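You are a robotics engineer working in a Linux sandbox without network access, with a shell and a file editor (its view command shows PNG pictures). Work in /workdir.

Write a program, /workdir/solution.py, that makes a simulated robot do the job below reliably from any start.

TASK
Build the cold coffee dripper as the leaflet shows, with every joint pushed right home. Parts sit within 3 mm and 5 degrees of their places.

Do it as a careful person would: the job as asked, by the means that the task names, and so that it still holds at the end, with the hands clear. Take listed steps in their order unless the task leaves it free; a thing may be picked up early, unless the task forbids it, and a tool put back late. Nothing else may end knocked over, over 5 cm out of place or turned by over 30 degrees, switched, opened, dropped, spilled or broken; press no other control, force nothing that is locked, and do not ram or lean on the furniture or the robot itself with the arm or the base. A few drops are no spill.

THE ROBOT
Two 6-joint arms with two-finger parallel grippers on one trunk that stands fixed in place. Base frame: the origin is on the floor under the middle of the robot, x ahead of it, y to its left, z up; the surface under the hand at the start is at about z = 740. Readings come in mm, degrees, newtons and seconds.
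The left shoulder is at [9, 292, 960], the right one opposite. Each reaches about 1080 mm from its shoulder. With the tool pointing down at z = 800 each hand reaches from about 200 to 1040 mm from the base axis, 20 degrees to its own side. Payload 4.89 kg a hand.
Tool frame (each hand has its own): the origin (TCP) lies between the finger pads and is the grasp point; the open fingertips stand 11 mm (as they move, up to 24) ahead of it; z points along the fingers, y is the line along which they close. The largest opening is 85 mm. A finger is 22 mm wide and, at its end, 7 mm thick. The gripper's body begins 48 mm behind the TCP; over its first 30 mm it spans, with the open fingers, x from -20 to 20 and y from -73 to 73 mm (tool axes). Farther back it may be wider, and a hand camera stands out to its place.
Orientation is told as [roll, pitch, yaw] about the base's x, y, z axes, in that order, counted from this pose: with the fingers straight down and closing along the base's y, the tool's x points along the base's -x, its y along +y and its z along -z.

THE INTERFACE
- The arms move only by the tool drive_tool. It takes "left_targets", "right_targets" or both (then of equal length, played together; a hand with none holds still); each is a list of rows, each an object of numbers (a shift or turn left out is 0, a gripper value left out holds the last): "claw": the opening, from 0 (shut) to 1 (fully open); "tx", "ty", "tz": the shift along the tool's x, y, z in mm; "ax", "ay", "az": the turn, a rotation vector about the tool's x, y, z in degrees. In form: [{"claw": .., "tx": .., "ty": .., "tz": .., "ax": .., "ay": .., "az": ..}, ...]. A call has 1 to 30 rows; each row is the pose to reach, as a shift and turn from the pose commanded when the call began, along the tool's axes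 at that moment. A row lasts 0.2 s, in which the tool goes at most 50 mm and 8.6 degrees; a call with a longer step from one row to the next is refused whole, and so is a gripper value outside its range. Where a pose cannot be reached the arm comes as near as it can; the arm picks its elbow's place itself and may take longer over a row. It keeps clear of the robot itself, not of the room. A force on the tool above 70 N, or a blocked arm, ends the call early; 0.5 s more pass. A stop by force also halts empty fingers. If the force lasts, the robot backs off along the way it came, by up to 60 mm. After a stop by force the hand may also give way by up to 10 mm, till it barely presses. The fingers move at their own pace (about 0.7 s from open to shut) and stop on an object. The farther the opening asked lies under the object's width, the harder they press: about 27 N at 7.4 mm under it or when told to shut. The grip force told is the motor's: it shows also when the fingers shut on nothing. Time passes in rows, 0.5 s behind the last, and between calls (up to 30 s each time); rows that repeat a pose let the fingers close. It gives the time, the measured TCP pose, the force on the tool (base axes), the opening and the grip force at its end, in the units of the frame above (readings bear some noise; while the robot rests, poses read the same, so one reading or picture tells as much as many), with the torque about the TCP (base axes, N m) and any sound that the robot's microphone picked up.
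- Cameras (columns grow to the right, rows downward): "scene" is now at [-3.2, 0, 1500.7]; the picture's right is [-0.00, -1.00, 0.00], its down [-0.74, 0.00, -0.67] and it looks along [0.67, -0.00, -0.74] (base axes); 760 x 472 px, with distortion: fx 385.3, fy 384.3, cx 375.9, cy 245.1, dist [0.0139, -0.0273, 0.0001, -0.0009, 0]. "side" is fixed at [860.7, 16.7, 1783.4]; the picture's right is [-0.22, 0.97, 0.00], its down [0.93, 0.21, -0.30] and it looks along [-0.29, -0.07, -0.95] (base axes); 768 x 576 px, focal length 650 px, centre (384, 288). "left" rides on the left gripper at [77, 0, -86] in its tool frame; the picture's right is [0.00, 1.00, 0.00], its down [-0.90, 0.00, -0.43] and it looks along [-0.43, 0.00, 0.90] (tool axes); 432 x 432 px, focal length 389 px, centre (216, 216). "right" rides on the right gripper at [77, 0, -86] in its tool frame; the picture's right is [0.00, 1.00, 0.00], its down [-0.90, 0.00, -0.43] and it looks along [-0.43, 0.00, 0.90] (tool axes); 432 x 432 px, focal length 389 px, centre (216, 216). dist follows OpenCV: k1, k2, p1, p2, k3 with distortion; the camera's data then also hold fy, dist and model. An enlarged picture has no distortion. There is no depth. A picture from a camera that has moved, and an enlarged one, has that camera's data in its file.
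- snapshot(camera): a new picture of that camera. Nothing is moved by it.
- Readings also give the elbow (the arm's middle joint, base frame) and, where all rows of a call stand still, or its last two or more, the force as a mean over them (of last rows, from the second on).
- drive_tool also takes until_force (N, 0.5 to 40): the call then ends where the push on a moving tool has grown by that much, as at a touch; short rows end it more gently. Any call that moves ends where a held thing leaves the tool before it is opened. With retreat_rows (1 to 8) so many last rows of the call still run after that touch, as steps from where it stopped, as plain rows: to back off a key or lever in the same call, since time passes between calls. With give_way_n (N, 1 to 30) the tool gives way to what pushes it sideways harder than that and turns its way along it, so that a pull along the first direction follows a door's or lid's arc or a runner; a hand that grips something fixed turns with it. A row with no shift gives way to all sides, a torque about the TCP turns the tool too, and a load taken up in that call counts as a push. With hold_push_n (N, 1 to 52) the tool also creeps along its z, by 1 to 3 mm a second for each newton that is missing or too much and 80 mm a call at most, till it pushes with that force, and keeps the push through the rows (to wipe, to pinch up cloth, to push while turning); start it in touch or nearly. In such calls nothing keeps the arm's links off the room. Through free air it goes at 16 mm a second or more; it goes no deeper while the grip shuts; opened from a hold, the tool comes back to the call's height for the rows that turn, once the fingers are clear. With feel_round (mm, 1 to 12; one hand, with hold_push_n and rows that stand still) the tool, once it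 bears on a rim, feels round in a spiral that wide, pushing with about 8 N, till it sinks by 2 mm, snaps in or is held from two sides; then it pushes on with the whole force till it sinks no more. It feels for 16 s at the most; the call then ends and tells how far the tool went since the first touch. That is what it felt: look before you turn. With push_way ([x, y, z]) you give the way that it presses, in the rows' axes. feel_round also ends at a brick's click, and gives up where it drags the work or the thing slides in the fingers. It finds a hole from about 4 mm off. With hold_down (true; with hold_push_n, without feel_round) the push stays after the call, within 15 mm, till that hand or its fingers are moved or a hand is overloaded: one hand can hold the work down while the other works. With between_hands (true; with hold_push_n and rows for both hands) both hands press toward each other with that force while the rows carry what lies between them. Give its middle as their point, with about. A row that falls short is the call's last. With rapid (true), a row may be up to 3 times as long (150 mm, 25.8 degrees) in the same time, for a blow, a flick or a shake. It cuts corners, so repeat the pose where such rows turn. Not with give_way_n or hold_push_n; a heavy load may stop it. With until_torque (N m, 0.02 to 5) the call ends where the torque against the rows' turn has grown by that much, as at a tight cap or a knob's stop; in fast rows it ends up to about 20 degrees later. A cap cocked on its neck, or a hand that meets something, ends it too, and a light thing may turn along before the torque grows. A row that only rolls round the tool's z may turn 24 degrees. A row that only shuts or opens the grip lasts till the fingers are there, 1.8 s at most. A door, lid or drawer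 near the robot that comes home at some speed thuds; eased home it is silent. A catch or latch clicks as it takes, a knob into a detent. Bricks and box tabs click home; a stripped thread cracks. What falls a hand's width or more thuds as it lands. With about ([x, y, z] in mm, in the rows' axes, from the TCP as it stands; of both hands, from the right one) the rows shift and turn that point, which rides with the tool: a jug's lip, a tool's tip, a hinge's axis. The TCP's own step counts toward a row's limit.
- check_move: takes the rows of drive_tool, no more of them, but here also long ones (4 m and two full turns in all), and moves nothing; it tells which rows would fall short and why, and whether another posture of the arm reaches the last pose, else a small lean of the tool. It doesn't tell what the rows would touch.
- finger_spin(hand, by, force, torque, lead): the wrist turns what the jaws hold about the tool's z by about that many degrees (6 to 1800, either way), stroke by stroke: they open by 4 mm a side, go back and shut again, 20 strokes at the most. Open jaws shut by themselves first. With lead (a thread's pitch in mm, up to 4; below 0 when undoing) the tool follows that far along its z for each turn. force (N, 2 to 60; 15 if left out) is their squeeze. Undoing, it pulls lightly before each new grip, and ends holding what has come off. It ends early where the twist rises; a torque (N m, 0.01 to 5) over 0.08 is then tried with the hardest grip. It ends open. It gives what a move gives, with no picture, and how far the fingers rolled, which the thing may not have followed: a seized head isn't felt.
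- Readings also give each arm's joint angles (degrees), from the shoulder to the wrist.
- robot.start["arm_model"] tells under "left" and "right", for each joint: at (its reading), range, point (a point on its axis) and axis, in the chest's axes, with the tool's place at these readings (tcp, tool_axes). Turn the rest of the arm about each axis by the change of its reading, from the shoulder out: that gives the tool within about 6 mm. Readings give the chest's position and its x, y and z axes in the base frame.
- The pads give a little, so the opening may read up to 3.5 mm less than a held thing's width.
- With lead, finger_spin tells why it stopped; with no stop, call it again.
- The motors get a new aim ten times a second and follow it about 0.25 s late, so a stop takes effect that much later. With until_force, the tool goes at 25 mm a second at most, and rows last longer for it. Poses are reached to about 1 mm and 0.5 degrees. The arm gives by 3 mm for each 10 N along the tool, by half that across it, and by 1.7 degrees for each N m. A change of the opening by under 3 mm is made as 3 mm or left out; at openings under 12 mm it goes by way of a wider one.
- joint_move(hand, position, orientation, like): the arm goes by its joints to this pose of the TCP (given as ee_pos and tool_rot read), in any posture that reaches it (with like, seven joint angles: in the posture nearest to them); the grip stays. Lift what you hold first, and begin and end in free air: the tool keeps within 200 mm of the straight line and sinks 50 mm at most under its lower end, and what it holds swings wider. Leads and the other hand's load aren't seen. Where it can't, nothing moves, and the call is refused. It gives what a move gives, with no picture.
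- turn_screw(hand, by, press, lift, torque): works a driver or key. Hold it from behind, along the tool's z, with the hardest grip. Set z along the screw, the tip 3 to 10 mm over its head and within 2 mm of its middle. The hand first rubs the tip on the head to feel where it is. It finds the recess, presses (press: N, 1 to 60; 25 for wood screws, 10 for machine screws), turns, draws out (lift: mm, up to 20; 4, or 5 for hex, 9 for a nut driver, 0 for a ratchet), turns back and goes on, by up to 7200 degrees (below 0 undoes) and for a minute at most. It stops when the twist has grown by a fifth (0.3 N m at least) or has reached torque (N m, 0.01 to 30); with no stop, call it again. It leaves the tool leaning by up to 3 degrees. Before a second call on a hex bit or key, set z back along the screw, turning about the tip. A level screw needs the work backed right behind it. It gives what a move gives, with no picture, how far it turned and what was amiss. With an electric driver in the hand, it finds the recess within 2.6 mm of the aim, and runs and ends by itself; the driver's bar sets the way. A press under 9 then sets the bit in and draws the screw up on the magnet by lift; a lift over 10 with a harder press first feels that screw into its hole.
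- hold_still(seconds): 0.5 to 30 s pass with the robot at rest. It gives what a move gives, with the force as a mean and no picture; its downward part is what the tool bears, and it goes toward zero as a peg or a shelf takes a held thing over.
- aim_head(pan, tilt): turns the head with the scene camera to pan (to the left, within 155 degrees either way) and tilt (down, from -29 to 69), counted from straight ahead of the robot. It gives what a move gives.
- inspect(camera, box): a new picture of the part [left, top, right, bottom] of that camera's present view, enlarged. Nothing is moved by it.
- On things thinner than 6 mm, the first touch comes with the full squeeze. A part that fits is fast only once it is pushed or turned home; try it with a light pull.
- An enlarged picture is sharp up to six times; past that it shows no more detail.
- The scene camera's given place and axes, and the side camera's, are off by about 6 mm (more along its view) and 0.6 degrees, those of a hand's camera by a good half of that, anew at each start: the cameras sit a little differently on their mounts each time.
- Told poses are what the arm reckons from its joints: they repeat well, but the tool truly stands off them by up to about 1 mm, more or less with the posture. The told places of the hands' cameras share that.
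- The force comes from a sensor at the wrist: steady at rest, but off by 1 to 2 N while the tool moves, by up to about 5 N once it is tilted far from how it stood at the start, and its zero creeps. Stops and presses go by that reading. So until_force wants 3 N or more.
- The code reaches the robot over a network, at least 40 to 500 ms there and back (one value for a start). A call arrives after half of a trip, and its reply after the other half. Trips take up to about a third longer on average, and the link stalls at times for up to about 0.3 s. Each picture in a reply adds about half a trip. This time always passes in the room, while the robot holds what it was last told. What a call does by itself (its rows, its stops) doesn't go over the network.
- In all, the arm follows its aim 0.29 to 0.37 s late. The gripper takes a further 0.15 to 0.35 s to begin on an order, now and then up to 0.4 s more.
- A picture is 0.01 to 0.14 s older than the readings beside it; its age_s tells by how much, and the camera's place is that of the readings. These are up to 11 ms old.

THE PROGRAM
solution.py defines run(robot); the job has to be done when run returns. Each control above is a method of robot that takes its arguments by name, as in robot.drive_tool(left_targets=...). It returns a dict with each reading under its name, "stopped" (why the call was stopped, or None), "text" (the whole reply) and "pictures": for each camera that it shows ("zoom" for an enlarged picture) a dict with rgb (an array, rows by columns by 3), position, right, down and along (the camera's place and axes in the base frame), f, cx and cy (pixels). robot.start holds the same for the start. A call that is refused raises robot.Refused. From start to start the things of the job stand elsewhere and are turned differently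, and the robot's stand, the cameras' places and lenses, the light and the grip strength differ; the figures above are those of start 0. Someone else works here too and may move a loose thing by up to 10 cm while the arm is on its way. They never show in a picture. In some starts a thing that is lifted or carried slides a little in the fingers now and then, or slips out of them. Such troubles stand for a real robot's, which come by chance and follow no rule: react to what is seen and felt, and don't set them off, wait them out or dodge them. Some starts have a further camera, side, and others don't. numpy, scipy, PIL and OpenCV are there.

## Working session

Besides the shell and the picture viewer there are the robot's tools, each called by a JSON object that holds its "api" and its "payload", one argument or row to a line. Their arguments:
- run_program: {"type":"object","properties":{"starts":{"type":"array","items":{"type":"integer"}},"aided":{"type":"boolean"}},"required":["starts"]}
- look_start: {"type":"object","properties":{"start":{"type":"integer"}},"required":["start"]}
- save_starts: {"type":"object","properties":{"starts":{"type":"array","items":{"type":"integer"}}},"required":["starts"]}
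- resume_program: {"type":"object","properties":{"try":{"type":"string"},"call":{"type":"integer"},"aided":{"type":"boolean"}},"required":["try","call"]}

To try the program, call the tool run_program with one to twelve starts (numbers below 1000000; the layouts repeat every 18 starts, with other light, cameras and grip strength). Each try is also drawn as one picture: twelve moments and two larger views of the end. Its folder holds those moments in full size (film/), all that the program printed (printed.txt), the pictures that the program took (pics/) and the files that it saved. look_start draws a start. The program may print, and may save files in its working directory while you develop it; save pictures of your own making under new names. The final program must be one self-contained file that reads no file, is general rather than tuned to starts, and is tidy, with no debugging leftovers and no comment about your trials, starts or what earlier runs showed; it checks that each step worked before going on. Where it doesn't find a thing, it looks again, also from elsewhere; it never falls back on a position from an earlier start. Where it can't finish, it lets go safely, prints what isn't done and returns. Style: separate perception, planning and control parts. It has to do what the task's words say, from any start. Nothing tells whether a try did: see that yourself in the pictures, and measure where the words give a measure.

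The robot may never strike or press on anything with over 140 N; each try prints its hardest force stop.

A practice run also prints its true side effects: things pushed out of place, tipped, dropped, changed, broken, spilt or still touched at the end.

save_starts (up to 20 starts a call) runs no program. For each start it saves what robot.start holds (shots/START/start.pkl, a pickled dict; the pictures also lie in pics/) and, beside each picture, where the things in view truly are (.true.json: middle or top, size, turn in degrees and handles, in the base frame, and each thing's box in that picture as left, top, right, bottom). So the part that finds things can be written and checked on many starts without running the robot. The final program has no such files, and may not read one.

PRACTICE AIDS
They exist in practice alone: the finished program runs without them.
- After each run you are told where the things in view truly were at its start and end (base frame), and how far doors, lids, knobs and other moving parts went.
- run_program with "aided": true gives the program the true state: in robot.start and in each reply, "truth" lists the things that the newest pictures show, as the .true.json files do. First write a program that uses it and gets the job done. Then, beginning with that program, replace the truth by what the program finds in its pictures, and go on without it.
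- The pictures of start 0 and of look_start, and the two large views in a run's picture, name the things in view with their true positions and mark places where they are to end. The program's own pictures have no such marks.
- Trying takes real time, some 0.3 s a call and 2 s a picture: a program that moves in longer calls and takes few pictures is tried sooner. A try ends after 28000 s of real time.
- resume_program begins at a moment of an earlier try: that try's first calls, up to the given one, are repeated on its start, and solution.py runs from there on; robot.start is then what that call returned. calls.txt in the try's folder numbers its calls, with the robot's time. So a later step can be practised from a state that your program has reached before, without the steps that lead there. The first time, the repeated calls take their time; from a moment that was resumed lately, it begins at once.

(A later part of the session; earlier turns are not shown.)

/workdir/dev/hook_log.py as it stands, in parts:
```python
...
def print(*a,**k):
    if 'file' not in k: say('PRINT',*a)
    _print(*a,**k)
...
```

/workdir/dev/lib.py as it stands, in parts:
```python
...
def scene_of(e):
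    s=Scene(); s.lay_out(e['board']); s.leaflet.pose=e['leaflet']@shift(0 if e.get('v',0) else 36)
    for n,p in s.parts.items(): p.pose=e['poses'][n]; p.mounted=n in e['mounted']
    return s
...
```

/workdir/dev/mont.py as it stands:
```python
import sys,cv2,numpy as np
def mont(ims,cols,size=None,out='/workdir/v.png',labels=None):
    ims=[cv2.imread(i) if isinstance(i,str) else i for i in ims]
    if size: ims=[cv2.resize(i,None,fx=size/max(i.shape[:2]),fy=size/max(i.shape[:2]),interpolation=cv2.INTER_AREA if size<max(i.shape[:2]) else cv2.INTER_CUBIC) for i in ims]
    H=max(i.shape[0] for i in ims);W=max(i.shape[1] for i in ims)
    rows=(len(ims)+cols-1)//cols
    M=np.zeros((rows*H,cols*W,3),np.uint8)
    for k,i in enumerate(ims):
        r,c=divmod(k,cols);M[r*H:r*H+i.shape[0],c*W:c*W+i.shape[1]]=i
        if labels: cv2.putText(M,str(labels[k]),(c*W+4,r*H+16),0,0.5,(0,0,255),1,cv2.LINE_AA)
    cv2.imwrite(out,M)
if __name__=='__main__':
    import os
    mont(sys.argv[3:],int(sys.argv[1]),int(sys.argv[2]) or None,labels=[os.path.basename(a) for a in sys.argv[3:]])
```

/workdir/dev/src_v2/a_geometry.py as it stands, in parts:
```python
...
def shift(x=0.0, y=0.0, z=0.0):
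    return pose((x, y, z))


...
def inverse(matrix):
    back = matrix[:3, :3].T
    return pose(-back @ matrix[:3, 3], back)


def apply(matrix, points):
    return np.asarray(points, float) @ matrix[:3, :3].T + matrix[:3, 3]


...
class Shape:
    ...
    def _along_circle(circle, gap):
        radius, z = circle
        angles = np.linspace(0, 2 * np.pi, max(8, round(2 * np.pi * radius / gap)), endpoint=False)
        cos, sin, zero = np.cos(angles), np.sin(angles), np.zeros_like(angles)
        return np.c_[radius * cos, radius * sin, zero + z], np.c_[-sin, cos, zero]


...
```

{"api": "resume_program", "payload": {
  "try": "015_start3",
  "call": 424,
  "aided": true
}}

```text
start 3: the program ran to its end; ended at 1164 s after 3 calls; force stops 0; side effects: cd board is still touched; picture: runs/016_start3/film.png
truly, at the start (base frame, mm): dripper base middle [649.0, -4.0, 761.0], turned -94.0 degrees; coffee beaker middle [626.0, 193.0, 786.0], turned -16.0 degrees; tall upright middle [635.0, 248.0, 807.0], turned -94.0 degrees; tall upright middle [639.0, 318.0, 807.0], turned -94.0 degrees; wide plank middle [783.0, 142.0, 756.0], turned -74.0 degrees; short upright middle [604.0, -251.0, 801.0], turned -94.0 degrees; short upright middle [600.0, -321.0, 801.0], turned -94.0 degrees; narrow plank middle [786.0, -72.0, 756.0], turned 146.0 degrees; filter cup middle [546.0, 279.0, 782.0], turned 29.0 degrees; drip spreader middle [815.0, -235.0, 762.0], turned 127.0 degrees; drip tank middle [811.0, -320.0, 792.0], turned 2.0 degrees; drip tank lid middle [503.0, -124.0, 761.0], turned -144.0 degrees; coffee dripper parts board middle [679.0, -6.0, 756.0], turned -94.0 degrees
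truly, at the end (base frame, mm): dripper base middle [649.0, -4.0, 761.0], turned -94.0 degrees; coffee beaker middle [621.0, 151.0, 786.0], turned -20.0 degrees; tall upright middle [619.0, 249.0, 768.0], turned -8.0 degrees; tall upright middle [639.0, 318.0, 807.0], turned -94.0 degrees; wide plank middle [783.0, 142.0, 756.0], turned -74.0 degrees; short upright middle [604.0, -251.0, 801.0], turned -94.0 degrees; short upright middle [600.0, -321.0, 801.0], turned -94.0 degrees; narrow plank middle [786.0, -72.0, 756.0], turned 146.0 degrees; filter cup middle [552.0, 292.0, 782.0], turned 25.0 degrees; drip spreader middle [815.0, -235.0, 762.0], turned 127.0 degrees; drip tank middle [670.0, -214.0, 779.0], turned 27.0 degrees; drip tank lid middle [503.0, -124.0, 761.0], turned -144.0 degrees; coffee dripper parts board middle [679.0, -6.0, 756.0], turned -94.0 degrees; coffee dripper leaflet middle [982.0, 29.0, 873.0], turned -91.0 degrees
stopped in row 9 (right hand): the force on the tool changed by as much as was asked; the commanded pose now lies on the row's line, as far along as the tool got [ 0.4  1.2 34.4 -0.2 -0.1  0. ] [-0.9, 1.0, 2.0] [-0.23, -0.16, 0.1] [ 694.3 -249.9  794. ]
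, 0.1]
right_width: 85.3
right_finger_force: 0.1
right_joint angles: [-7.5, 51.0, 0.0, 70.7, 82.3, 61.0, 50.9]
right_elbow: [389.0, -456.0, 1227.0]
right joints allow a turn about the tool's z of: [120.0, -220.0]
chest position: [0.0, 0.1, 960.1]
chest axes: [[1.0, 0.0, 0.0], [0.0, 1.0, 0.0], [0.0, 0.0, 1.0]]
head pan, tilt: [0.0, 50.0]
stopped in row 9 (right hand): the force on the tool changed by as much as was asked; the commanded pose now lies on the row's line, as far along as the tool got
```

```bash
cd /workdir && ls runs/016_start3 && python3 - <<'E'
exec(open('/workdir/dev/lib.py').read())
a,b=(cv2.imread(f'runs/016_start3/k{i}.png') for i in (0,1))
cv2.imwrite('v.png',np.hstack([a,cv2.resize(b,(a.shape[0],)*2)]))
L=pickle.load(open('/workdir/runs/015_start3/log.pkl','rb'))
e=[e for e in L if e['kind']=='recheck' and 1150<e['t']][0]; s=scene_of(e); tool=e['views'][0]['tool']@shift(z=59.4)
ring=s.fixtures[1]; P=apply(inverse(tool)@ring.pose,ring.shape._along_circle((21.2,22),5)[0]); print(P[np.argsort(np.abs(P[:,0]))][:8].round(1))
E
```

```text
calls.txt
film
film.png
k0.png
k1.png
pics
printed.txt
solution.py
[[-19.8  35.9  -0.5]
 [-20.2  40.4  -2.6]
 [-20.2  31.2   0.9]
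 [-21.3  44.3  -5.3]
 [-21.5  26.5   1.4]
 [-23.3  47.5  -8.5]
 [-23.4  22.    1.1]
 [-25.8  49.8 -12.1]]
```

View /workdir/v.png

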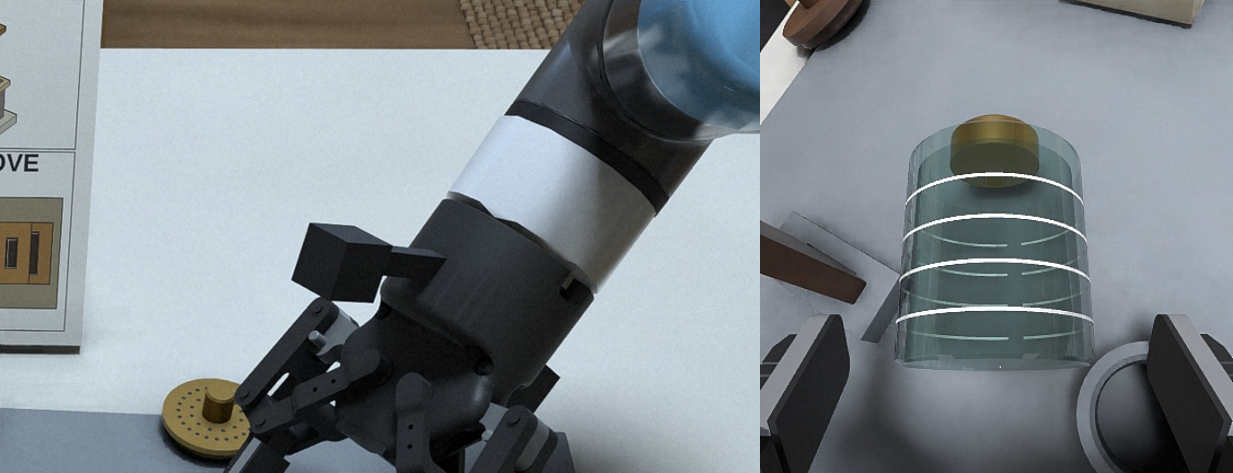

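```bash
cd /workdir && ls && wc -l src/* && cat dev/build.py && cat src/a_geometry.py src/b_kit.py
```

```text
a.txt
b.txt
dev
m0.png
m1.png
m2.png
pics
runs
shots
solution.py
src
start0
summ.py
summ2.py
v.png
v2.png
v3.png
  270 src/a_geometry.py
  156 src/b_kit.py
  289 src/c_perception.py
  252 src/d_scene.py
  263 src/e_planning.py
  155 src/f_control.py
  371 src/g_job.py
 1756 total
"""python3 dev/build.py [hook]  -> solution.py ; without a hook, #DBG lines are stripped"""
import sys,glob
src=''.join(open(f).read() for f in sorted(glob.glob('/workdir/src/*.py')))
if len(sys.argv)==1: src=''.join(l for l in src.splitlines(True) if '#DBG' not in l)
for h in sys.argv[1:]:
    src+='\n\n'+open('/workdir/dev/hook_%s.py'%h).read()
compile(src,'solution.py','exec')
open('/workdir/solution.py','w').write(src)
"""Build the cold coffee dripper of the leaflet with a two-armed robot.

The parts are found by laying their edges over the pictures of the head and hand cameras.
Each is gripped clear of its neighbours, measured again in the fingers, set into its seat
under force control, pressed home, and checked by sight before the next one is fetched.

Sections: geometry, the kit, perception, planning, control, the job.
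Lengths are in mm, angles in degrees, forces in N. Poses are 4 x 4 matrices.
"""
from dataclasses import dataclass
from functools import cached_property
from itertools import product

import cv2
import numpy as np
from scipy.spatial.transform import Rotation


class Trouble(Exception):
    """A step did not go as planned."""


# ======================================================================================
# Geometry
# ======================================================================================

UP = np.array([0.0, 0.0, 1.0])


def pose(position=(0, 0, 0), rotation=np.eye(3)):
    matrix = np.eye(4)
    matrix[:3, :3] = rotation
    matrix[:3, 3] = position
    return matrix


def shift(x=0.0, y=0.0, z=0.0):
    return pose((x, y, z))


def turn(x=0.0, y=0.0, z=0.0):
    """The pose of a rotation vector."""
    return pose(rotation=cv2.Rodrigues(np.radians(np.array([x, y, z], float)))[0])


def twist(six):
    """The pose of a shift and a rotation vector."""
    return shift(*six[:3]) @ turn(*six[3:])


def untwist(matrix):
    return np.r_[matrix[:3, 3], Rotation.from_matrix(matrix[:3, :3]).as_rotvec(degrees=True)]


def inverse(matrix):
    back = matrix[:3, :3].T
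    return pose(-back @ matrix[:3, 3], back)


def apply(matrix, points):
    return np.asarray(points, float) @ matrix[:3, :3].T + matrix[:3, 3]


def unit(vectors):
    return vectors / np.maximum(np.linalg.norm(vectors, axis=-1, keepdims=True), 1e-9)


def angle_between(a, b):
    return np.degrees(np.arccos(np.clip(np.sum(unit(a) * unit(b), axis=-1), -1, 1)))


def grid(*axes):
    """All combinations of the given values, one to a row."""
    return np.stack(np.meshgrid(*axes, indexing="ij"), axis=-1).reshape(-1, len(axes)).astype(float)


def rectangle(half_x, half_y, z, y=0.0):
    corners = [(-half_x, y - half_y, z), (half_x, y - half_y, z),
               (half_x, y + half_y, z), (-half_x, y + half_y, z)]
    return list(zip(corners, corners[1:] + corners[:1]))


def posts(half_x, half_y, low, high):
    return [((x, y, low), (x, y, high)) for x in (-half_x, half_x) for y in (-half_y, half_y)]


class Shape:
    """A rigid body whose origin lies in the middle of its foot, with z upward."""

    is_round = False

    def __init__(self, half_x, half_y, height, lines=(), circles=()):
        self.height = height
        self.half = np.array([half_x, half_y, height / 2])
        self.middle = np.array([0.0, 0.0, height / 2])
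        self.radius = np.linalg.norm(self.half)
        self.lines, self.circles = list(lines), list(circles)
        self.hull = grid(np.linspace(-half_x, half_x, 7), np.linspace(-half_y, half_y, 9), (0, height))
        self._creases = {}

    def contains(self, points):
        """Which points lie in opaque material."""
        return (np.abs(points - self.middle) < self.half - 0.05).all(axis=-1)

    def distance(self, points):
        """How far the points lie outside the body; negative inside."""
        beyond = np.abs(points - self.middle) - self.half
        return np.linalg.norm(np.maximum(beyond, 0), axis=-1) + np.minimum(beyond.max(axis=-1), 0)

    def difference(self, a, b):
        """How far (mm) the body's outline at one pose lies from that at another."""
        between = inverse(a) @ b
        turned = np.arccos(min(np.abs(np.diag(between)[:3]).min(), 1))
        return np.linalg.norm(apply(between, self.middle) - self.middle) + turned * self.radius

    def contours(self, eye):
        """The lines along which curved faces turn away from the eye."""
        return []

    def edges(self, eye, gap):
        """Points at about that gap along the edges that the eye can see, and their tangents."""
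        if gap not in self._creases:
            self._creases[gap] = ([self._along_line(line, gap) for line in self.lines]
                                  + [self._along_circle(circle, gap) for circle in self.circles])
        runs = self._creases[gap] + [self._along_line(line, gap) for line in self.contours(eye)]
        points, tangents = (np.vstack(column) for column in zip(*runs))
        seen = ~self.hides(points, eye)
        return points[seen], tangents[seen]

    def hides(self, points, eye):
        """Which points the body hides from the eye."""
        rays = unit(eye - points) + 1e-9
        a, b = ((self.middle + side * self.half - points) / rays for side in (-1, 1))
        enter = np.maximum(np.minimum(a, b).max(axis=1), 0.4)
        leave = np.maximum(a, b).min(axis=1)
        hidden = leave > enter
        steps = enter[hidden, None] + (leave - enter)[hidden, None] * np.linspace(0.05, 0.99, 24) ** 2
        hidden[hidden] = self.contains(points[hidden, None] + rays[hidden, None] * steps[..., None]).any(axis=1)
        return hidden

    @staticmethod
    def _along_line(line, gap):
        start, end = np.array(line, float)
        count = max(1, round(np.linalg.norm(end - start) / gap))
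        share = (np.arange(count) + 1) / (count + 1)
        return start + share[:, None] * (end - start), np.tile(unit(end - start), (count, 1))

    @staticmethod
    def _along_circle(circle, gap):
        radius, z = circle
        angles = np.linspace(0, 2 * np.pi, max(8, round(2 * np.pi * radius / gap)), endpoint=False)
        cos, sin, zero = np.cos(angles), np.sin(angles), np.zeros_like(angles)
        return np.c_[radius * cos, radius * sin, zero + z], np.c_[-sin, cos, zero]


class Block(Shape):
    def __init__(self, half_x, half_y, height):
        super().__init__(half_x, half_y, height, rectangle(half_x, half_y, height)
                         + rectangle(half_x, half_y, 0) + posts(half_x, half_y, 0, height))


class Plate(Block):
    """A block with a round hole (radius, depth) and pairs of slots (y, half x, half y, depth)."""

    def __init__(self, half_x, half_y, height, hole, slots):
        super().__init__(half_x, half_y, height)
        self.hole, self.slots = hole, slots
        self.circles = [(hole[0], height)]
        for y, slot_x, slot_y, _ in slots:
            self.lines += rectangle(slot_x, slot_y, height, y) + rectangle(slot_x, slot_y, height, -y)

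    def contains(self, points):
        x, y, below = np.abs(points[..., 0]), np.abs(points[..., 1]), self.height - points[..., 2]
        hollow = (np.hypot(x, y) < self.hole[0] + 0.05) & (below < self.hole[1] + 0.05)
        for at, slot_x, slot_y, depth in self.slots:
            hollow |= (x < slot_x + 0.05) & (np.abs(y - at) < slot_y + 0.05) & (below < depth + 0.05)
        return super().contains(points) & ~hollow


class Upright(Shape):
    """A board, wide along x, with a chamfered tenon at either end."""

    HALF_THICK, TENON, CHAMFER = 5.0, 11.5, 1.5

    def __init__(self, half_width, half_tenon, height):
        thick, tenon, chamfer = self.HALF_THICK, self.TENON, self.CHAMFER
        lines = posts(half_width, thick, tenon, height - tenon)
        for end, inward in ((0, 1), (height, -1)):
            neck, shoulder = end + inward * chamfer, end + inward * tenon
            lines += rectangle(half_tenon - chamfer, thick - chamfer, end)
            lines += rectangle(half_tenon, thick, neck) + posts(half_tenon, thick, neck, shoulder)
            for inner, outer in ((half_tenon, half_width), (-half_tenon, -half_width)):
                lines += [((outer, -thick, shoulder), (outer, thick, shoulder))]
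                lines += [((inner, y, shoulder), (outer, y, shoulder)) for y in (-thick, thick)]
        super().__init__(half_width, thick, height, lines)
        self.half_tenon = half_tenon

    def contains(self, points):
        x, y = np.abs(points[..., 0]), np.abs(points[..., 1])
        from_end = self.half[2] - np.abs(points[..., 2] - self.half[2])
        cut = np.maximum(self.CHAMFER - from_end, 0) + 0.05
        in_tenon = (x < self.half_tenon - cut) & (y < self.HALF_THICK - cut)
        return super().contains(points) & (in_tenon | (from_end > self.TENON + 0.05))


class Turned(Shape):
    """A body of revolution with an outer profile of (radius, z) and a bore (radius, floor).

    Above the height `glass_from` it can be seen through.
    """

    is_round = True

    def __init__(self, profile, circles, bore=(0, np.inf), glass_from=np.inf):
        self.profile, self.bore, self.glass_from = np.array(profile, float), bore, glass_from
        widest = self.profile[:, 0].max()
        super().__init__(widest, widest, self.profile[-1, 1], circles=circles)
        self.bands = [(a, b) for a, b in zip(self.profile, self.profile[1:]) if b[1] - a[1] > 2.5]
        self.hull = np.vstack([self._along_circle(corner, 8)[0] for corner in profile])

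    def contains(self, points):
        r, z = np.hypot(points[..., 0], points[..., 1]), points[..., 2]
        outer = np.interp(z, self.profile[:, 1], self.profile[:, 0], left=0, right=0)
        hollow = (r < self.bore[0] + 0.1) & (z > self.bore[1])
        return (r < outer - 0.1) & (z < self.glass_from) & ~hollow

    def distance(self, points):
        r, z = np.hypot(points[..., 0], points[..., 1]), points[..., 2]
        nearest = np.inf
        for (r0, z0), (r1, z1) in self.bands:
            out, up = r - max(r0, r1), np.maximum(z0 - z, z - z1)
            nearest = np.minimum(nearest, np.hypot(np.maximum(out, 0), np.maximum(up, 0))
                                 + np.minimum(np.maximum(out, up), 0))
        return nearest

    def difference(self, a, b):
        return np.linalg.norm(apply(a, self.middle) - apply(b, self.middle)) + (
            np.radians(angle_between(a[:3, 2], b[:3, 2])) * self.radius)

    def contours(self, eye):
        lines, bearing, reach = [], np.arctan2(eye[1], eye[0]), np.hypot(eye[0], eye[1]) + 1e-6
        for (r0, z0), (r1, z1) in self.bands:
            cosine = (r0 + (r1 - r0) / (z1 - z0) * (eye[2] - z0)) / reach
            if abs(cosine) < 0.75:
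                for angle in bearing + np.arccos(cosine) * np.array([-1, 1]):
                    cos, sin = np.cos(angle), np.sin(angle)
                    lines.append(((r0 * cos, r0 * sin, z0), (r1 * cos, r1 * sin, z1)))
        return lines


@dataclass(eq=False)
class Body:
    """A shape at a pose; the pose is None while it is not known."""
    shape: Shape
    pose: np.ndarray = None

    @property
    def middle(self):
        return apply(self.pose, self.shape.middle)

    def surroundings(self, margin):
        """Points that lie by the margin outside the body."""
        return apply(self.pose, self.shape.hull + margin * unit(self.shape.hull - self.shape.middle))

    def distance(self, points):
        return self.shape.distance(apply(inverse(self.pose), points))

    def hides(self, points, eye):
        into = inverse(self.pose)
        return self.shape.hides(apply(into, points), apply(into, eye))


# ======================================================================================
# The kit. The base's frame has x across it, away from the robot, and y along it.
# ======================================================================================

BASE = Plate(52, 88, 21.5, hole=(30, 6), slots=[(62, 20.4, 5.4, 14)])
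WIDE_PLANK = Plate(29, 80, 12, hole=(21.6, 12), slots=[(62, 20.4, 5.4, 12), (42, 14.4, 5.4, 12)])
NARROW_PLANK = Plate(29, 60, 12, hole=(16.1, 12), slots=[(42, 14.4, 5.4, 12)])
TALL_UPRIGHT = Upright(27.8, 20, 111)
SHORT_UPRIGHT = Upright(21.8, 14, 99)
GRADUATION = 12  # the rings on the glass vessels lie this far apart
BEAKER = Turned([(27, 0), (29, 2), (29, 72)],
                [(29, 72), (26, 72), (26, 6), (29, 2), *((29.3, 18.5 + GRADUATION * i) for i in range(4))],
                glass_from=0)
CUP = Turned([(3, 0), (17.5, 8), (19.5, 8), (21, 10), (21, 20), (25.5, 20), (25.5, 65)],
             [(25.5, 65), (22.1, 65), (25.5, 20), (21, 10)], bore=(22.1, 23))
TANK = Turned([(2, 0), (4, 7), (14, 7), (15.5, 8.5), (15.5, 19), (27.5, 19), (29, 20.5), (29, 85)],
              [(29, 85), (26, 85), (29, 20.5), (15.5, 19), (15.5, 8.5),
               *((29.3, 37.8 + GRADUATION * i) for i in range(4))], glass_from=19)
SPREADER = Turned([(20.4, 0), (21.6, 1.2), (21.6, 7), (25.5, 7), (25.5, 10), (7, 10), (7, 23), (6, 24)],
                  [(25.5, 10), (25.5, 7), (21.6, 1.2), (7, 10), (7, 23), (6, 24)])
LID = Turned([(24.3, 0), (25.5, 1.2), (25.5, 7), (29, 7), (29, 13), (9, 13), (9, 25), (7, 27)],
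             [(29, 13), (29, 7), (25.5, 1.2), (9, 13), (9, 25), (7, 27)])

# The moves after which a glass vessel looks nearly the same.
RING_STEPS = [shift(z=GRADUATION * i) for i in (0, -1, 1)]
LOOKALIKES = {TANK: RING_STEPS, BEAKER: [step @ end for step in RING_STEPS for end in (shift(), shift(z=73) @ turn(x=180))]}

TABLE_Z = 740.0
TABLE = Block(600, 900, 30)
TABLE_TOP = np.array([(-205, -580), (300, 580)])  # how far round the board's middle a part can lie
BOARD = Block(160, 390, 10)
HOLDER = Block(32, 14, 12.3)
CUP_RING = Turned([(26.7, 0), (26.7, 22)], [(26.7, 22), (21.7, 22)], bore=(21.7, 0))
TANK_RING = Turned([(21.2, 0), (21.2, 22)], [(21.2, 22), (16.2, 22)], bore=(16.2, 0))

# The parts board's layout, in its own frame.
BASE_ON_BOARD = shift(-30, 0, 10)
HOLDERS = {TALL_UPRIGHT: [shift(-60, y, 10) for y in (250, 320)],
           SHORT_UPRIGHT: [shift(-60, y, 10) for y in (-250, -320)]}
FIXTURES = ([(CUP_RING, shift(70, 260, 10)), (TANK_RING, shift(70, -260, 10))]
            + [(HOLDER, place) for places in HOLDERS.values() for place in places])

# The leaflet is a card that leans back on a prop; its frames of pictures make it easy to find.
LEAFLET = Shape(40, 210, 300, [((-40, y, 7), (-40, y, 269.6)) for y in (-201, -100.5, 0, 100.5, 201)]
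                + [((-40, -201, z), (-40, 201, z)) for z in (7, 94.6, 182, 269.6)]
                + [((-40, -210, z), (-40, 210, z)) for z in (0, 300)]
                + [((-40, y, 0), (-40, y, 300)) for y in (-210, 210)])
LEAFLET_LEAN = turn(y=30) @ shift(40)


@dataclass(eq=False)
class Part(Body):
    """A piece of the dripper.

    seat: its final pose in the base's frame. entry: how deep its joint is.
    rests_on: the names of the parts that take it.
    press_at: where along y the shut fingers press on its top, in turn.
    mouth: how deep they go into a vessel before their knuckles bear on its rim.
    mirages: places where it seemed to be, but was not when looked at closely.
    failed_grips: tool poses from which it could not be taken.
    """
    name: str = ""
    seat: np.ndarray = None
    entry: float = 0.0
    rests_on: tuple = ()
    press_at: tuple = (0,)
    mouth: float = 0.0
    mounted: bool = False
    mirages: tuple = ()
    failed_grips: tuple = ()


def new_kit():
    """The parts by name, in the order of the leaflet."""
    tall, short = ("right tall upright", "left tall upright"), ("left short upright", "right short upright")
    rows = [
        ("base", BASE, shift()),
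        ("beaker", BEAKER, shift(z=16), 6, ("base",), (0,), 45),
        (tall[0], TALL_UPRIGHT, shift(0, -62, 10.5), 11.5, ("base",)),
        (tall[1], TALL_UPRIGHT, shift(0, 62, 10.5), 11.5, ("base",)),
        ("wide plank", WIDE_PLANK, shift(z=110), 11.5, tall, (-62, 62, -62)),
        ("filter cup", CUP, shift(z=102), 12, ("wide plank",), (0,), 41),
        ("spreader", SPREADER, shift(z=160), 7, ("filter cup",)),
        (short[0], SHORT_UPRIGHT, shift(0, 42, 110.5), 11.5, ("wide plank",)),
        (short[1], SHORT_UPRIGHT, shift(0, -42, 110.5), 11.5, ("wide plank",)),
        ("narrow plank", NARROW_PLANK, shift(z=198), 11.5, short, (-42, 42, -42)),
        ("tank", TANK, shift(z=191), 12, ("narrow plank",), (0,), 45),
        ("lid", LID, shift(z=269), 7, ("tank",)),
    ]
    return {name: Part(shape, None, name, *rest) for name, shape, *rest in rows}


# The gripper, in the tool's frame.
FULL_OPENING, FINGER_WIDTH = 85.0, 22.0
POINTING_DOWN = turn(y=180)
HAND_CAMERA = shift(77, 0, -86) @ turn(y=-25.5) @ turn(z=90)


def fingertip(opening):
    """How far the fingertips stand ahead of the TCP."""
    return np.sqrt(57.5 ** 2 - (opening / 2 - 5.5) ** 2) - 33


@dataclass(eq=False)
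class Hold:
    """A way to grip a shape: its width there, the tool's pose in its frame, and a cost for being a poor way."""
    width: float
    tool: np.ndarray
    cost: float


def holds(width, height, depth, *leans):
    """Holds across a shape's x at that height, with the tool leaning from its axis to either side.

    The tool leans about the line along which it closes. The fingers' corners reach `depth` farther in.
    """
    return [Hold(width, shift(z=height) @ turn(z=90) @ POINTING_DOWN @ turn(y=side * lean)
                 @ shift(z=depth - FINGER_WIDTH / 2 * np.sin(np.radians(lean)) - fingertip(width)), lean / 20)
            for lean in leans for side in ((1, -1) if lean else (1,))]


def upright_holds(shape):
    """By its edges: from above while it stands, else aslant with the fingers clear of the ground."""
    width, height = 2 * shape.half[0], shape.height
    return (holds(width, height - 23, 14, 0, 15, 30) + holds(width, 0.6 * height, 2, 45)
            + holds(width, 0.6 * height, 7.5, 60))


def lying(shape):
    """The attitude in which a flat shape lies on its face, lengthwise along y."""
    return turn(x=90) if isinstance(shape, Upright) else np.eye(4)


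def flat_holds(shape):
    """For a flat shape that leans on something: by its edges, more or less deeply, or by its faces."""
    thick, width, length = np.sort(2 * shape.half)
    ways = [(width, 0, depth, 1 - depth / 2) for depth in (thick / 2 - 1.3, 1, -1.5)] + [(thick, 90, 15 - width / 2, 2)]
    return [Hold(across, shift(*shape.middle) @ inverse(lying(shape)) @ shift(y=along * length) @ turn(y=roll)
                 @ turn(z=yaw) @ POINTING_DOWN @ shift(z=depth - fingertip(across)), cost + 3 * along)
            for (across, roll, depth, cost), along, yaw in product(ways, (0, 0.27), (90, -90))]


SLANTS, STEEP, SIDEWAYS = (0, 15, 30, 45, 60), (0, 12), (45, 75, 90, 105, 120)

# The holds with which a part can be set into its seat.
HOLDS = {BEAKER: holds(58, 58, 20, *SLANTS), CUP: holds(51, 50, 20, *SLANTS), TANK: holds(58, 70, 20, *SLANTS),
         TALL_UPRIGHT: upright_holds(TALL_UPRIGHT), SHORT_UPRIGHT: upright_holds(SHORT_UPRIGHT),
         WIDE_PLANK: holds(58, 6, 4, *STEEP), NARROW_PLANK: holds(58, 6, 4, *STEEP),
         SPREADER: holds(14, 17, 5.5, *STEEP), LID: holds(18, 20, 5.5, *STEEP)}

# Further holds, which serve to lay a part down in a better way.
TURNING_HOLDS = {BEAKER: holds(58, 36, 20, 90, 135), CUP: holds(51, 40, 20, 90, 135), TANK: holds(58, 50, 20, 90, 135),
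                 SPREADER: holds(51, 8.5, 10, *SIDEWAYS), LID: holds(58, 10, 10, *SIDEWAYS),
                 **{shape: flat_holds(shape) for shape in (TALL_UPRIGHT, SHORT_UPRIGHT, WIDE_PLANK, NARROW_PLANK)}}
```

```bash
cd /workdir && cat src/c_perception.py
```

```text
# ======================================================================================
# Perception
# ======================================================================================

DIRECTIONS = 8
FIXED = 1e-4  # the spread of an unknown that is not to change


class View:
    """A picture with its pinhole camera. A hand's picture also knows the tool's pose."""

    def __init__(self, picture, camera, tool=None, opening=None):
        self.rgb, self.camera, self.tool = picture["rgb"], camera, tool
        self.focal = picture["f"]
        self.centre = np.array([picture["cx"], picture["cy"]]) - 0.5
        self.size = np.array(self.rgb.shape[1::-1])
        self.image = cv2.GaussianBlur(np.sqrt(self.rgb.astype(np.float32) + 8), (0, 0), 0.8)
        self.grain = float(np.median(np.linalg.norm(np.diff(self.image[::3], axis=1), axis=2)))
        self.blind = np.ones(self.rgb.shape[:2], np.uint8)
        self.blind[4:-4, 4:-4] = 0
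        if tool is not None:
            for corners in self._finger_boxes(opening):
                self.cover(self.blind, apply(tool, corners))

    @staticmethod
    def _finger_boxes(opening):
        inner, tip = opening / 2, fingertip(opening)
        for side in (-1, 1):
            yield grid((-12, 12), side * (inner + np.array([-1, 8.5])), (tip - 39, tip + 1.5))
            yield grid((-9, 9), side * (inner + np.array([5, 18])), (tip - 39, tip - 5))
            yield np.vstack([grid((-20, 20), side * (inner + np.array([0, 31])), (tip - 52, tip - 39)),
                             grid((-20, 20), (side * 8, side * 72), (-65,))])

    @property
    def eye(self):
        return self.camera[:3, 3]

    def pixels(self, points):
        """The picture's (column, row) of points in the camera's frame."""
        return points[..., :2] / np.maximum(points[..., 2:], 1) * self.focal + self.centre

    def project(self, points):
        return self.pixels(apply(inverse(self.camera), points))

    def cover(self, mask, points, margin=2):
        """Mark in the mask where the convex hull of the points shows."""
        outline = cv2.convexHull(np.clip(self.project(points), -2e4, 2e4).round().astype(np.int32))
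        cv2.fillConvexPoly(mask, outline, 1)
        cv2.polylines(mask, [outline], True, 1, 2 * margin)

    def cover_body(self, mask, body):
        """Mark in the mask where the body shows; of the board, only its edges."""
        lines = body.shape.lines if body.shape is BOARD else [body.shape.hull]
        for points in (apply(body.pose, line) for line in lines):
            if apply(inverse(self.camera), points)[:, 2].min() > 20:
                self.cover(mask, points, margin=round(1 + 1.5 * self.scale_at(points.mean(axis=0))))

    def scale_at(self, point):
        """Pixels to the mm."""
        return self.focal / max(apply(inverse(self.camera), point)[2], 100)

    def frames(self, points):
        """Which points lie within the picture's frame."""
        pixels = self.project(points)
        return ((pixels > 0) & (pixels < self.size)).all(axis=-1)

    @cached_property
    def edge_layers(self):
        """For each direction across an edge, how clearly each pixel shows one, from 0 to 1."""
        rows, columns = np.mgrid[-5:6, -5:6]
        slopes, rises = [], []
        for angle in np.arange(DIRECTIONS) * np.pi / DIRECTIONS:
            across = columns * np.cos(angle) + rows * np.sin(angle)
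            along = rows * np.cos(angle) - columns * np.sin(angle)
            kernel = across * np.exp(-0.5 * (across / 0.7) ** 2 - 0.5 * (along / 2.2) ** 2)
            slope = np.linalg.norm(cv2.filter2D(self.image, -1, kernel / np.sum(kernel * across)), axis=2)
            slopes.append(slope)
            rises.append(slope - cv2.erode(slope, ((np.abs(along) < 0.6) & (np.abs(across) < 3.6)).astype(np.uint8)))
        slopes, rises = np.array(slopes), np.maximum(np.array(rises) - (self.grain + 0.015), 0)
        return (slopes > 0.85 * slopes.max(axis=0)) * rises / (rises + 0.05 + self.grain)

    def shows(self, pixels):
        column, row = np.clip(pixels.round(), 0, self.size - 1).astype(int).T
        return self.blind[row, column] == 0

    def crossings(self, pixels, normals, reach):
        """Offsets (px) and weights of the sharp edges that cross each normal within reach."""
        offsets = np.arange(-round(reach) - 4, round(reach) + 4.1, 0.5)
        along = normals[:, ::-1] * (-1, 1)
        profiles = 0
        for step in (-3, -1.5, 0, 1.5, 3):
            at = ((pixels + step * along)[:, None] + normals[:, None] * offsets[:, None]).astype(np.float32)
            profiles += cv2.remap(self.image, at, None, cv2.INTER_LINEAR, borderMode=cv2.BORDER_REPLICATE) / 5
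        slope = np.linalg.norm(profiles[:, 2:] - profiles[:, :-2], axis=2)
        window = np.ones((1, 13), np.uint8)
        highest, lowest = cv2.dilate(slope, window)[:, 1:-1], cv2.erode(slope, window)[:, 1:-1]
        before, here, after = slope[:, :-2], slope[:, 1:-1], slope[:, 2:]
        rise = np.maximum(here - lowest - (1.5 * self.grain + 0.015), 0)
        peaks = (here >= before) & (here > after) & (here > 0.3 * highest)
        exact = offsets[2:-2] + 0.25 * (before - after) / np.minimum(before - 2 * here + after, -1e-6)
        return exact, peaks * rise / (rise + 0.08 + self.grain)


def project_edges(view, placed, points, tangents):
    """Pixels and unit normals of edge points; `placed` is their frame's pose before the camera."""
    pixels = view.pixels(apply(placed, points))
    along = unit(view.pixels(apply(placed, points + 0.1 * tangents)) - pixels)
    return pixels, along[:, ::-1] * (1, -1)


def unhidden(points, eye, others):
    """Which points none of the other bodies hides from the eye."""
    seen = np.ones(len(points), bool)
    if len(points):
        middle = points.mean(axis=0)
        spread = np.linalg.norm(points - middle, axis=1).max()
        for body in others:
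            off_sight = np.linalg.norm(np.cross(body.middle - eye, unit(middle - eye)))
            if off_sight < spread + body.shape.radius:
                seen &= ~body.hides(points, eye)
    return seen


class Sighting:
    """A shape in one view. `placing` gives its pose before the camera for a vector of unknowns."""

    def __init__(self, shape, view, placing, others=()):
        self.shape, self.view, self.placing, self.others = shape, view, placing, others

    def match(self, unknowns, reach):
        """Collect the picture's edges within reach (mm) of the shape's; False if few are in sight."""
        view, placed = self.view, self.placing(unknowns)
        self.scale = view.focal / max(apply(placed, self.shape.middle)[2], 50)
        gap = 2.5 if self.shape.radius < 150 else 10
        points, tangents = self.shape.edges(inverse(placed)[:3, 3], gap)
        pixels, normals = project_edges(view, placed, points, tangents)
        keep = view.shows(pixels) & unhidden(apply(view.camera @ placed, points), view.eye, self.others)
        self.points, self.pixels, self.normals = points[keep], pixels[keep], normals[keep]
        if keep.sum() < 12:
            return False
        self.offsets, self.weights = view.crossings(self.pixels, self.normals, reach * self.scale)
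        self.matched_at = unknowns.copy()
        self.slopes = np.array([self.moved(unknowns + 0.01 * axis) / 0.01 for axis in np.eye(len(unknowns))]).T
        return True

    def moved(self, unknowns):
        """How far (px) each edge point lies along its normal from where it was matched."""
        pixels = self.view.pixels(apply(self.placing(unknowns), self.points))
        return np.sum((pixels - self.pixels) * self.normals, axis=1)

    def pull(self, unknowns, blur):
        """The normal equations that draw the edge points to the edges within about blur (mm)."""
        width = max(blur * self.scale, 0.7)
        misses = self.offsets - (self.slopes @ (unknowns - self.matched_at))[:, None]
        kernel = self.weights * np.exp(-0.5 * (misses / width) ** 2)
        total = kernel.sum(axis=1)
        weighted = self.slopes.T * (total / (total + 0.3) / (3 * width) ** 2)
        return weighted @ self.slopes, weighted @ ((kernel * misses).sum(axis=1) / (total + 1e-9))

    def hits(self, unknowns):
        """For each edge point, how well the picture bears it out, from 0 to 1."""
        near = np.abs(self.offsets - self.moved(unknowns)[:, None]) < max(0.5 * self.scale, 1.0)
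        return np.minimum((self.weights * near).max(axis=1) * 2, 1)


def adjust(sightings, spread, reach):
    """The unknowns, expected within `spread` of zero, that lay the shapes' edges on the pictures'.

    Also gives the hits of each sighting that is in sight.
    """
    unknowns, stiffness = np.zeros(len(spread)), np.diag(1 / np.square(spread))
    for stage in (reach, reach / 2, 1.0):
        active = [sighting for sighting in sightings if sighting.match(unknowns, stage * 1.3)]
        for blur in np.geomspace(stage * 0.6, stage * 0.25, 7):
            pulls = [sighting.pull(unknowns, blur) for sighting in active]
            unknowns = unknowns + np.linalg.solve(stiffness + sum(p[0] for p in pulls),
                                                  sum(p[1] for p in pulls) - stiffness @ unknowns)
    return unknowns, [sighting.hits(unknowns) for sighting in active]


@dataclass
class Fit:
    """A measured pose, the move from the guess to it, and the share of edges that are borne out."""
    pose: np.ndarray
    move: np.ndarray
    support: float


def support_of(hits):
    return float(sum(h.sum() for h in hits) / (sum(len(h) for h in hits) + 10))


def fit(bodies, views, spread, others=(), reach=3.0, frame=None):
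    """Refine the first body's pose; the rest move along with it.

    They may shift and turn by about `spread` in `frame`, else about the first one's middle.
    """
    frame = shift(*bodies[0].middle) if frame is None else frame

    def placing(view, body):
        outer, inner = inverse(view.camera) @ frame, inverse(frame) @ body.pose
        return lambda unknowns: outer @ twist(unknowns) @ inner

    sightings = [Sighting(body.shape, view, placing(view, body), [o for o in (*others, *bodies) if o is not body])
                 for view in views for body in bodies]
    unknowns, hits = adjust(sightings, spread, reach)
    move = frame @ twist(unknowns) @ inverse(frame)
    return Fit(move @ bodies[0].pose, move, support_of(hits))


def calibrate_hand(views, base_pose, mount):
    """The camera's pose on the tool, and the base's Fit, from views of the base out of several poses."""
    def placing(view):
        outer = inverse(view.tool) @ base_pose
        return lambda x: inverse(mount @ twist(x[4:])) @ outer @ twist([*x[:3], 0, 0, x[3]])

    sightings = [Sighting(BASE, view, placing(view)) for view in views]
    unknowns, hits = adjust(sightings, (10, 10, 3, 2, 5, 5, 5, 0.5, 0.5, 0.5), reach=6.0)
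    measured = base_pose @ twist([*unknowns[:3], 0, 0, unknowns[3]])
    return mount @ twist(unknowns[4:]), Fit(measured, measured @ inverse(base_pose), support_of(hits))


class EdgeMap:
    """For each pixel and direction, whether a view shows an edge near it that no known body explains."""

    def __init__(self, view, tolerance, known):
        self.view = view
        covered = view.blind.copy()
        for body in known:
            view.cover_body(covered, body)
        radius = max(1, round(tolerance))
        disc = cv2.getStructuringElement(cv2.MORPH_ELLIPSE, (2 * radius + 1,) * 2)
        self.open = 1 - covered
        near = np.array([cv2.GaussianBlur(cv2.dilate(layer * self.open, disc), (0, 0), radius / 2)
                         for layer in view.edge_layers])
        self.near = (near - 0.4 * np.roll(near, DIRECTIONS // 2, axis=0)) * self.open

    def cells(self, points):
        """The (rows, columns) at which points in the camera's frame show."""
        column, row = np.moveaxis(np.clip(self.view.pixels(points) + 0.5, 0, self.view.size - 1).astype(int), -1, 0)
        return row, column

    def clutter(self, places, radius):
        """The mean edge strength within radius (px) of each place, and how much of that is in sight."""
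        cells, box = self.cells(apply(inverse(self.view.camera), places)), (2 * round(radius) + 1,) * 2
        return [cv2.blur(layer, box, borderType=cv2.BORDER_CONSTANT)[cells]
                for layer in (self.near.max(axis=0), self.open.astype(np.float32))]

    def score(self, shape, start, shifts):
        """For each shift of the start pose, the edges' summed strength and how many are in sight."""
        into = inverse(self.view.camera)
        placed = into @ shift(*shifts.mean(axis=0)) @ start
        points, tangents = shape.edges(inverse(placed)[:3, 3], 6 if shape.radius < 150 else 20)
        normals = project_edges(self.view, placed, points, tangents)[1]
        layers = np.round(np.arctan2(normals[:, 1], normals[:, 0]) / np.pi * DIRECTIONS).astype(int) % DIRECTIONS
        row, column = self.cells(apply(into @ start, points).astype(np.float32)
                                 + (shifts @ into[:3, :3].T).astype(np.float32)[:, None])
        return self.near[layers, row, column].sum(axis=1), self.open[row, column].sum(axis=1)


def edge_maps(views, near, tolerance, known=()):
    """The views' EdgeMaps with a tolerance in mm, as it shows at the point `near`."""
    return [EdgeMap(view, tolerance * view.scale_at(near), known) for view in views]


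def likely_poses(shape, trials, maps, count, apart):
    """The poses that match best and differ by `apart` (mm). A trial is a pose and shifts of it."""
    matches = []
    for start, shifts in trials:
        sums = [edge_map.score(shape, start, shifts) for edge_map in maps
                if edge_map.view.frames(apply(start, shape.middle) + shifts).any()]
        if sums:
            strength, in_sight = np.sum(sums, axis=0)
            scores = strength / (in_sight + 25)
            matches += [(scores[i], shift(*shifts[i]) @ start) for i in np.argsort(-scores)[:3]]
    chosen = []
    for _, match in sorted(matches, key=lambda scored: -scored[0]):
        if all(shape.difference(match, other) > apart for other in chosen):
            chosen.append(match)
            if len(chosen) == count:
                break
    return chosen


def best_fit(shape, guesses, views, spread, others=(), frame=None, allowed=None):
    fits = [fit([Body(shape, guess)], views, spread, others, frame=frame) for guess in guesses]
    return max(filter(allowed, fits), key=lambda found: found.support, default=Fit(None, None, 0.0))
```

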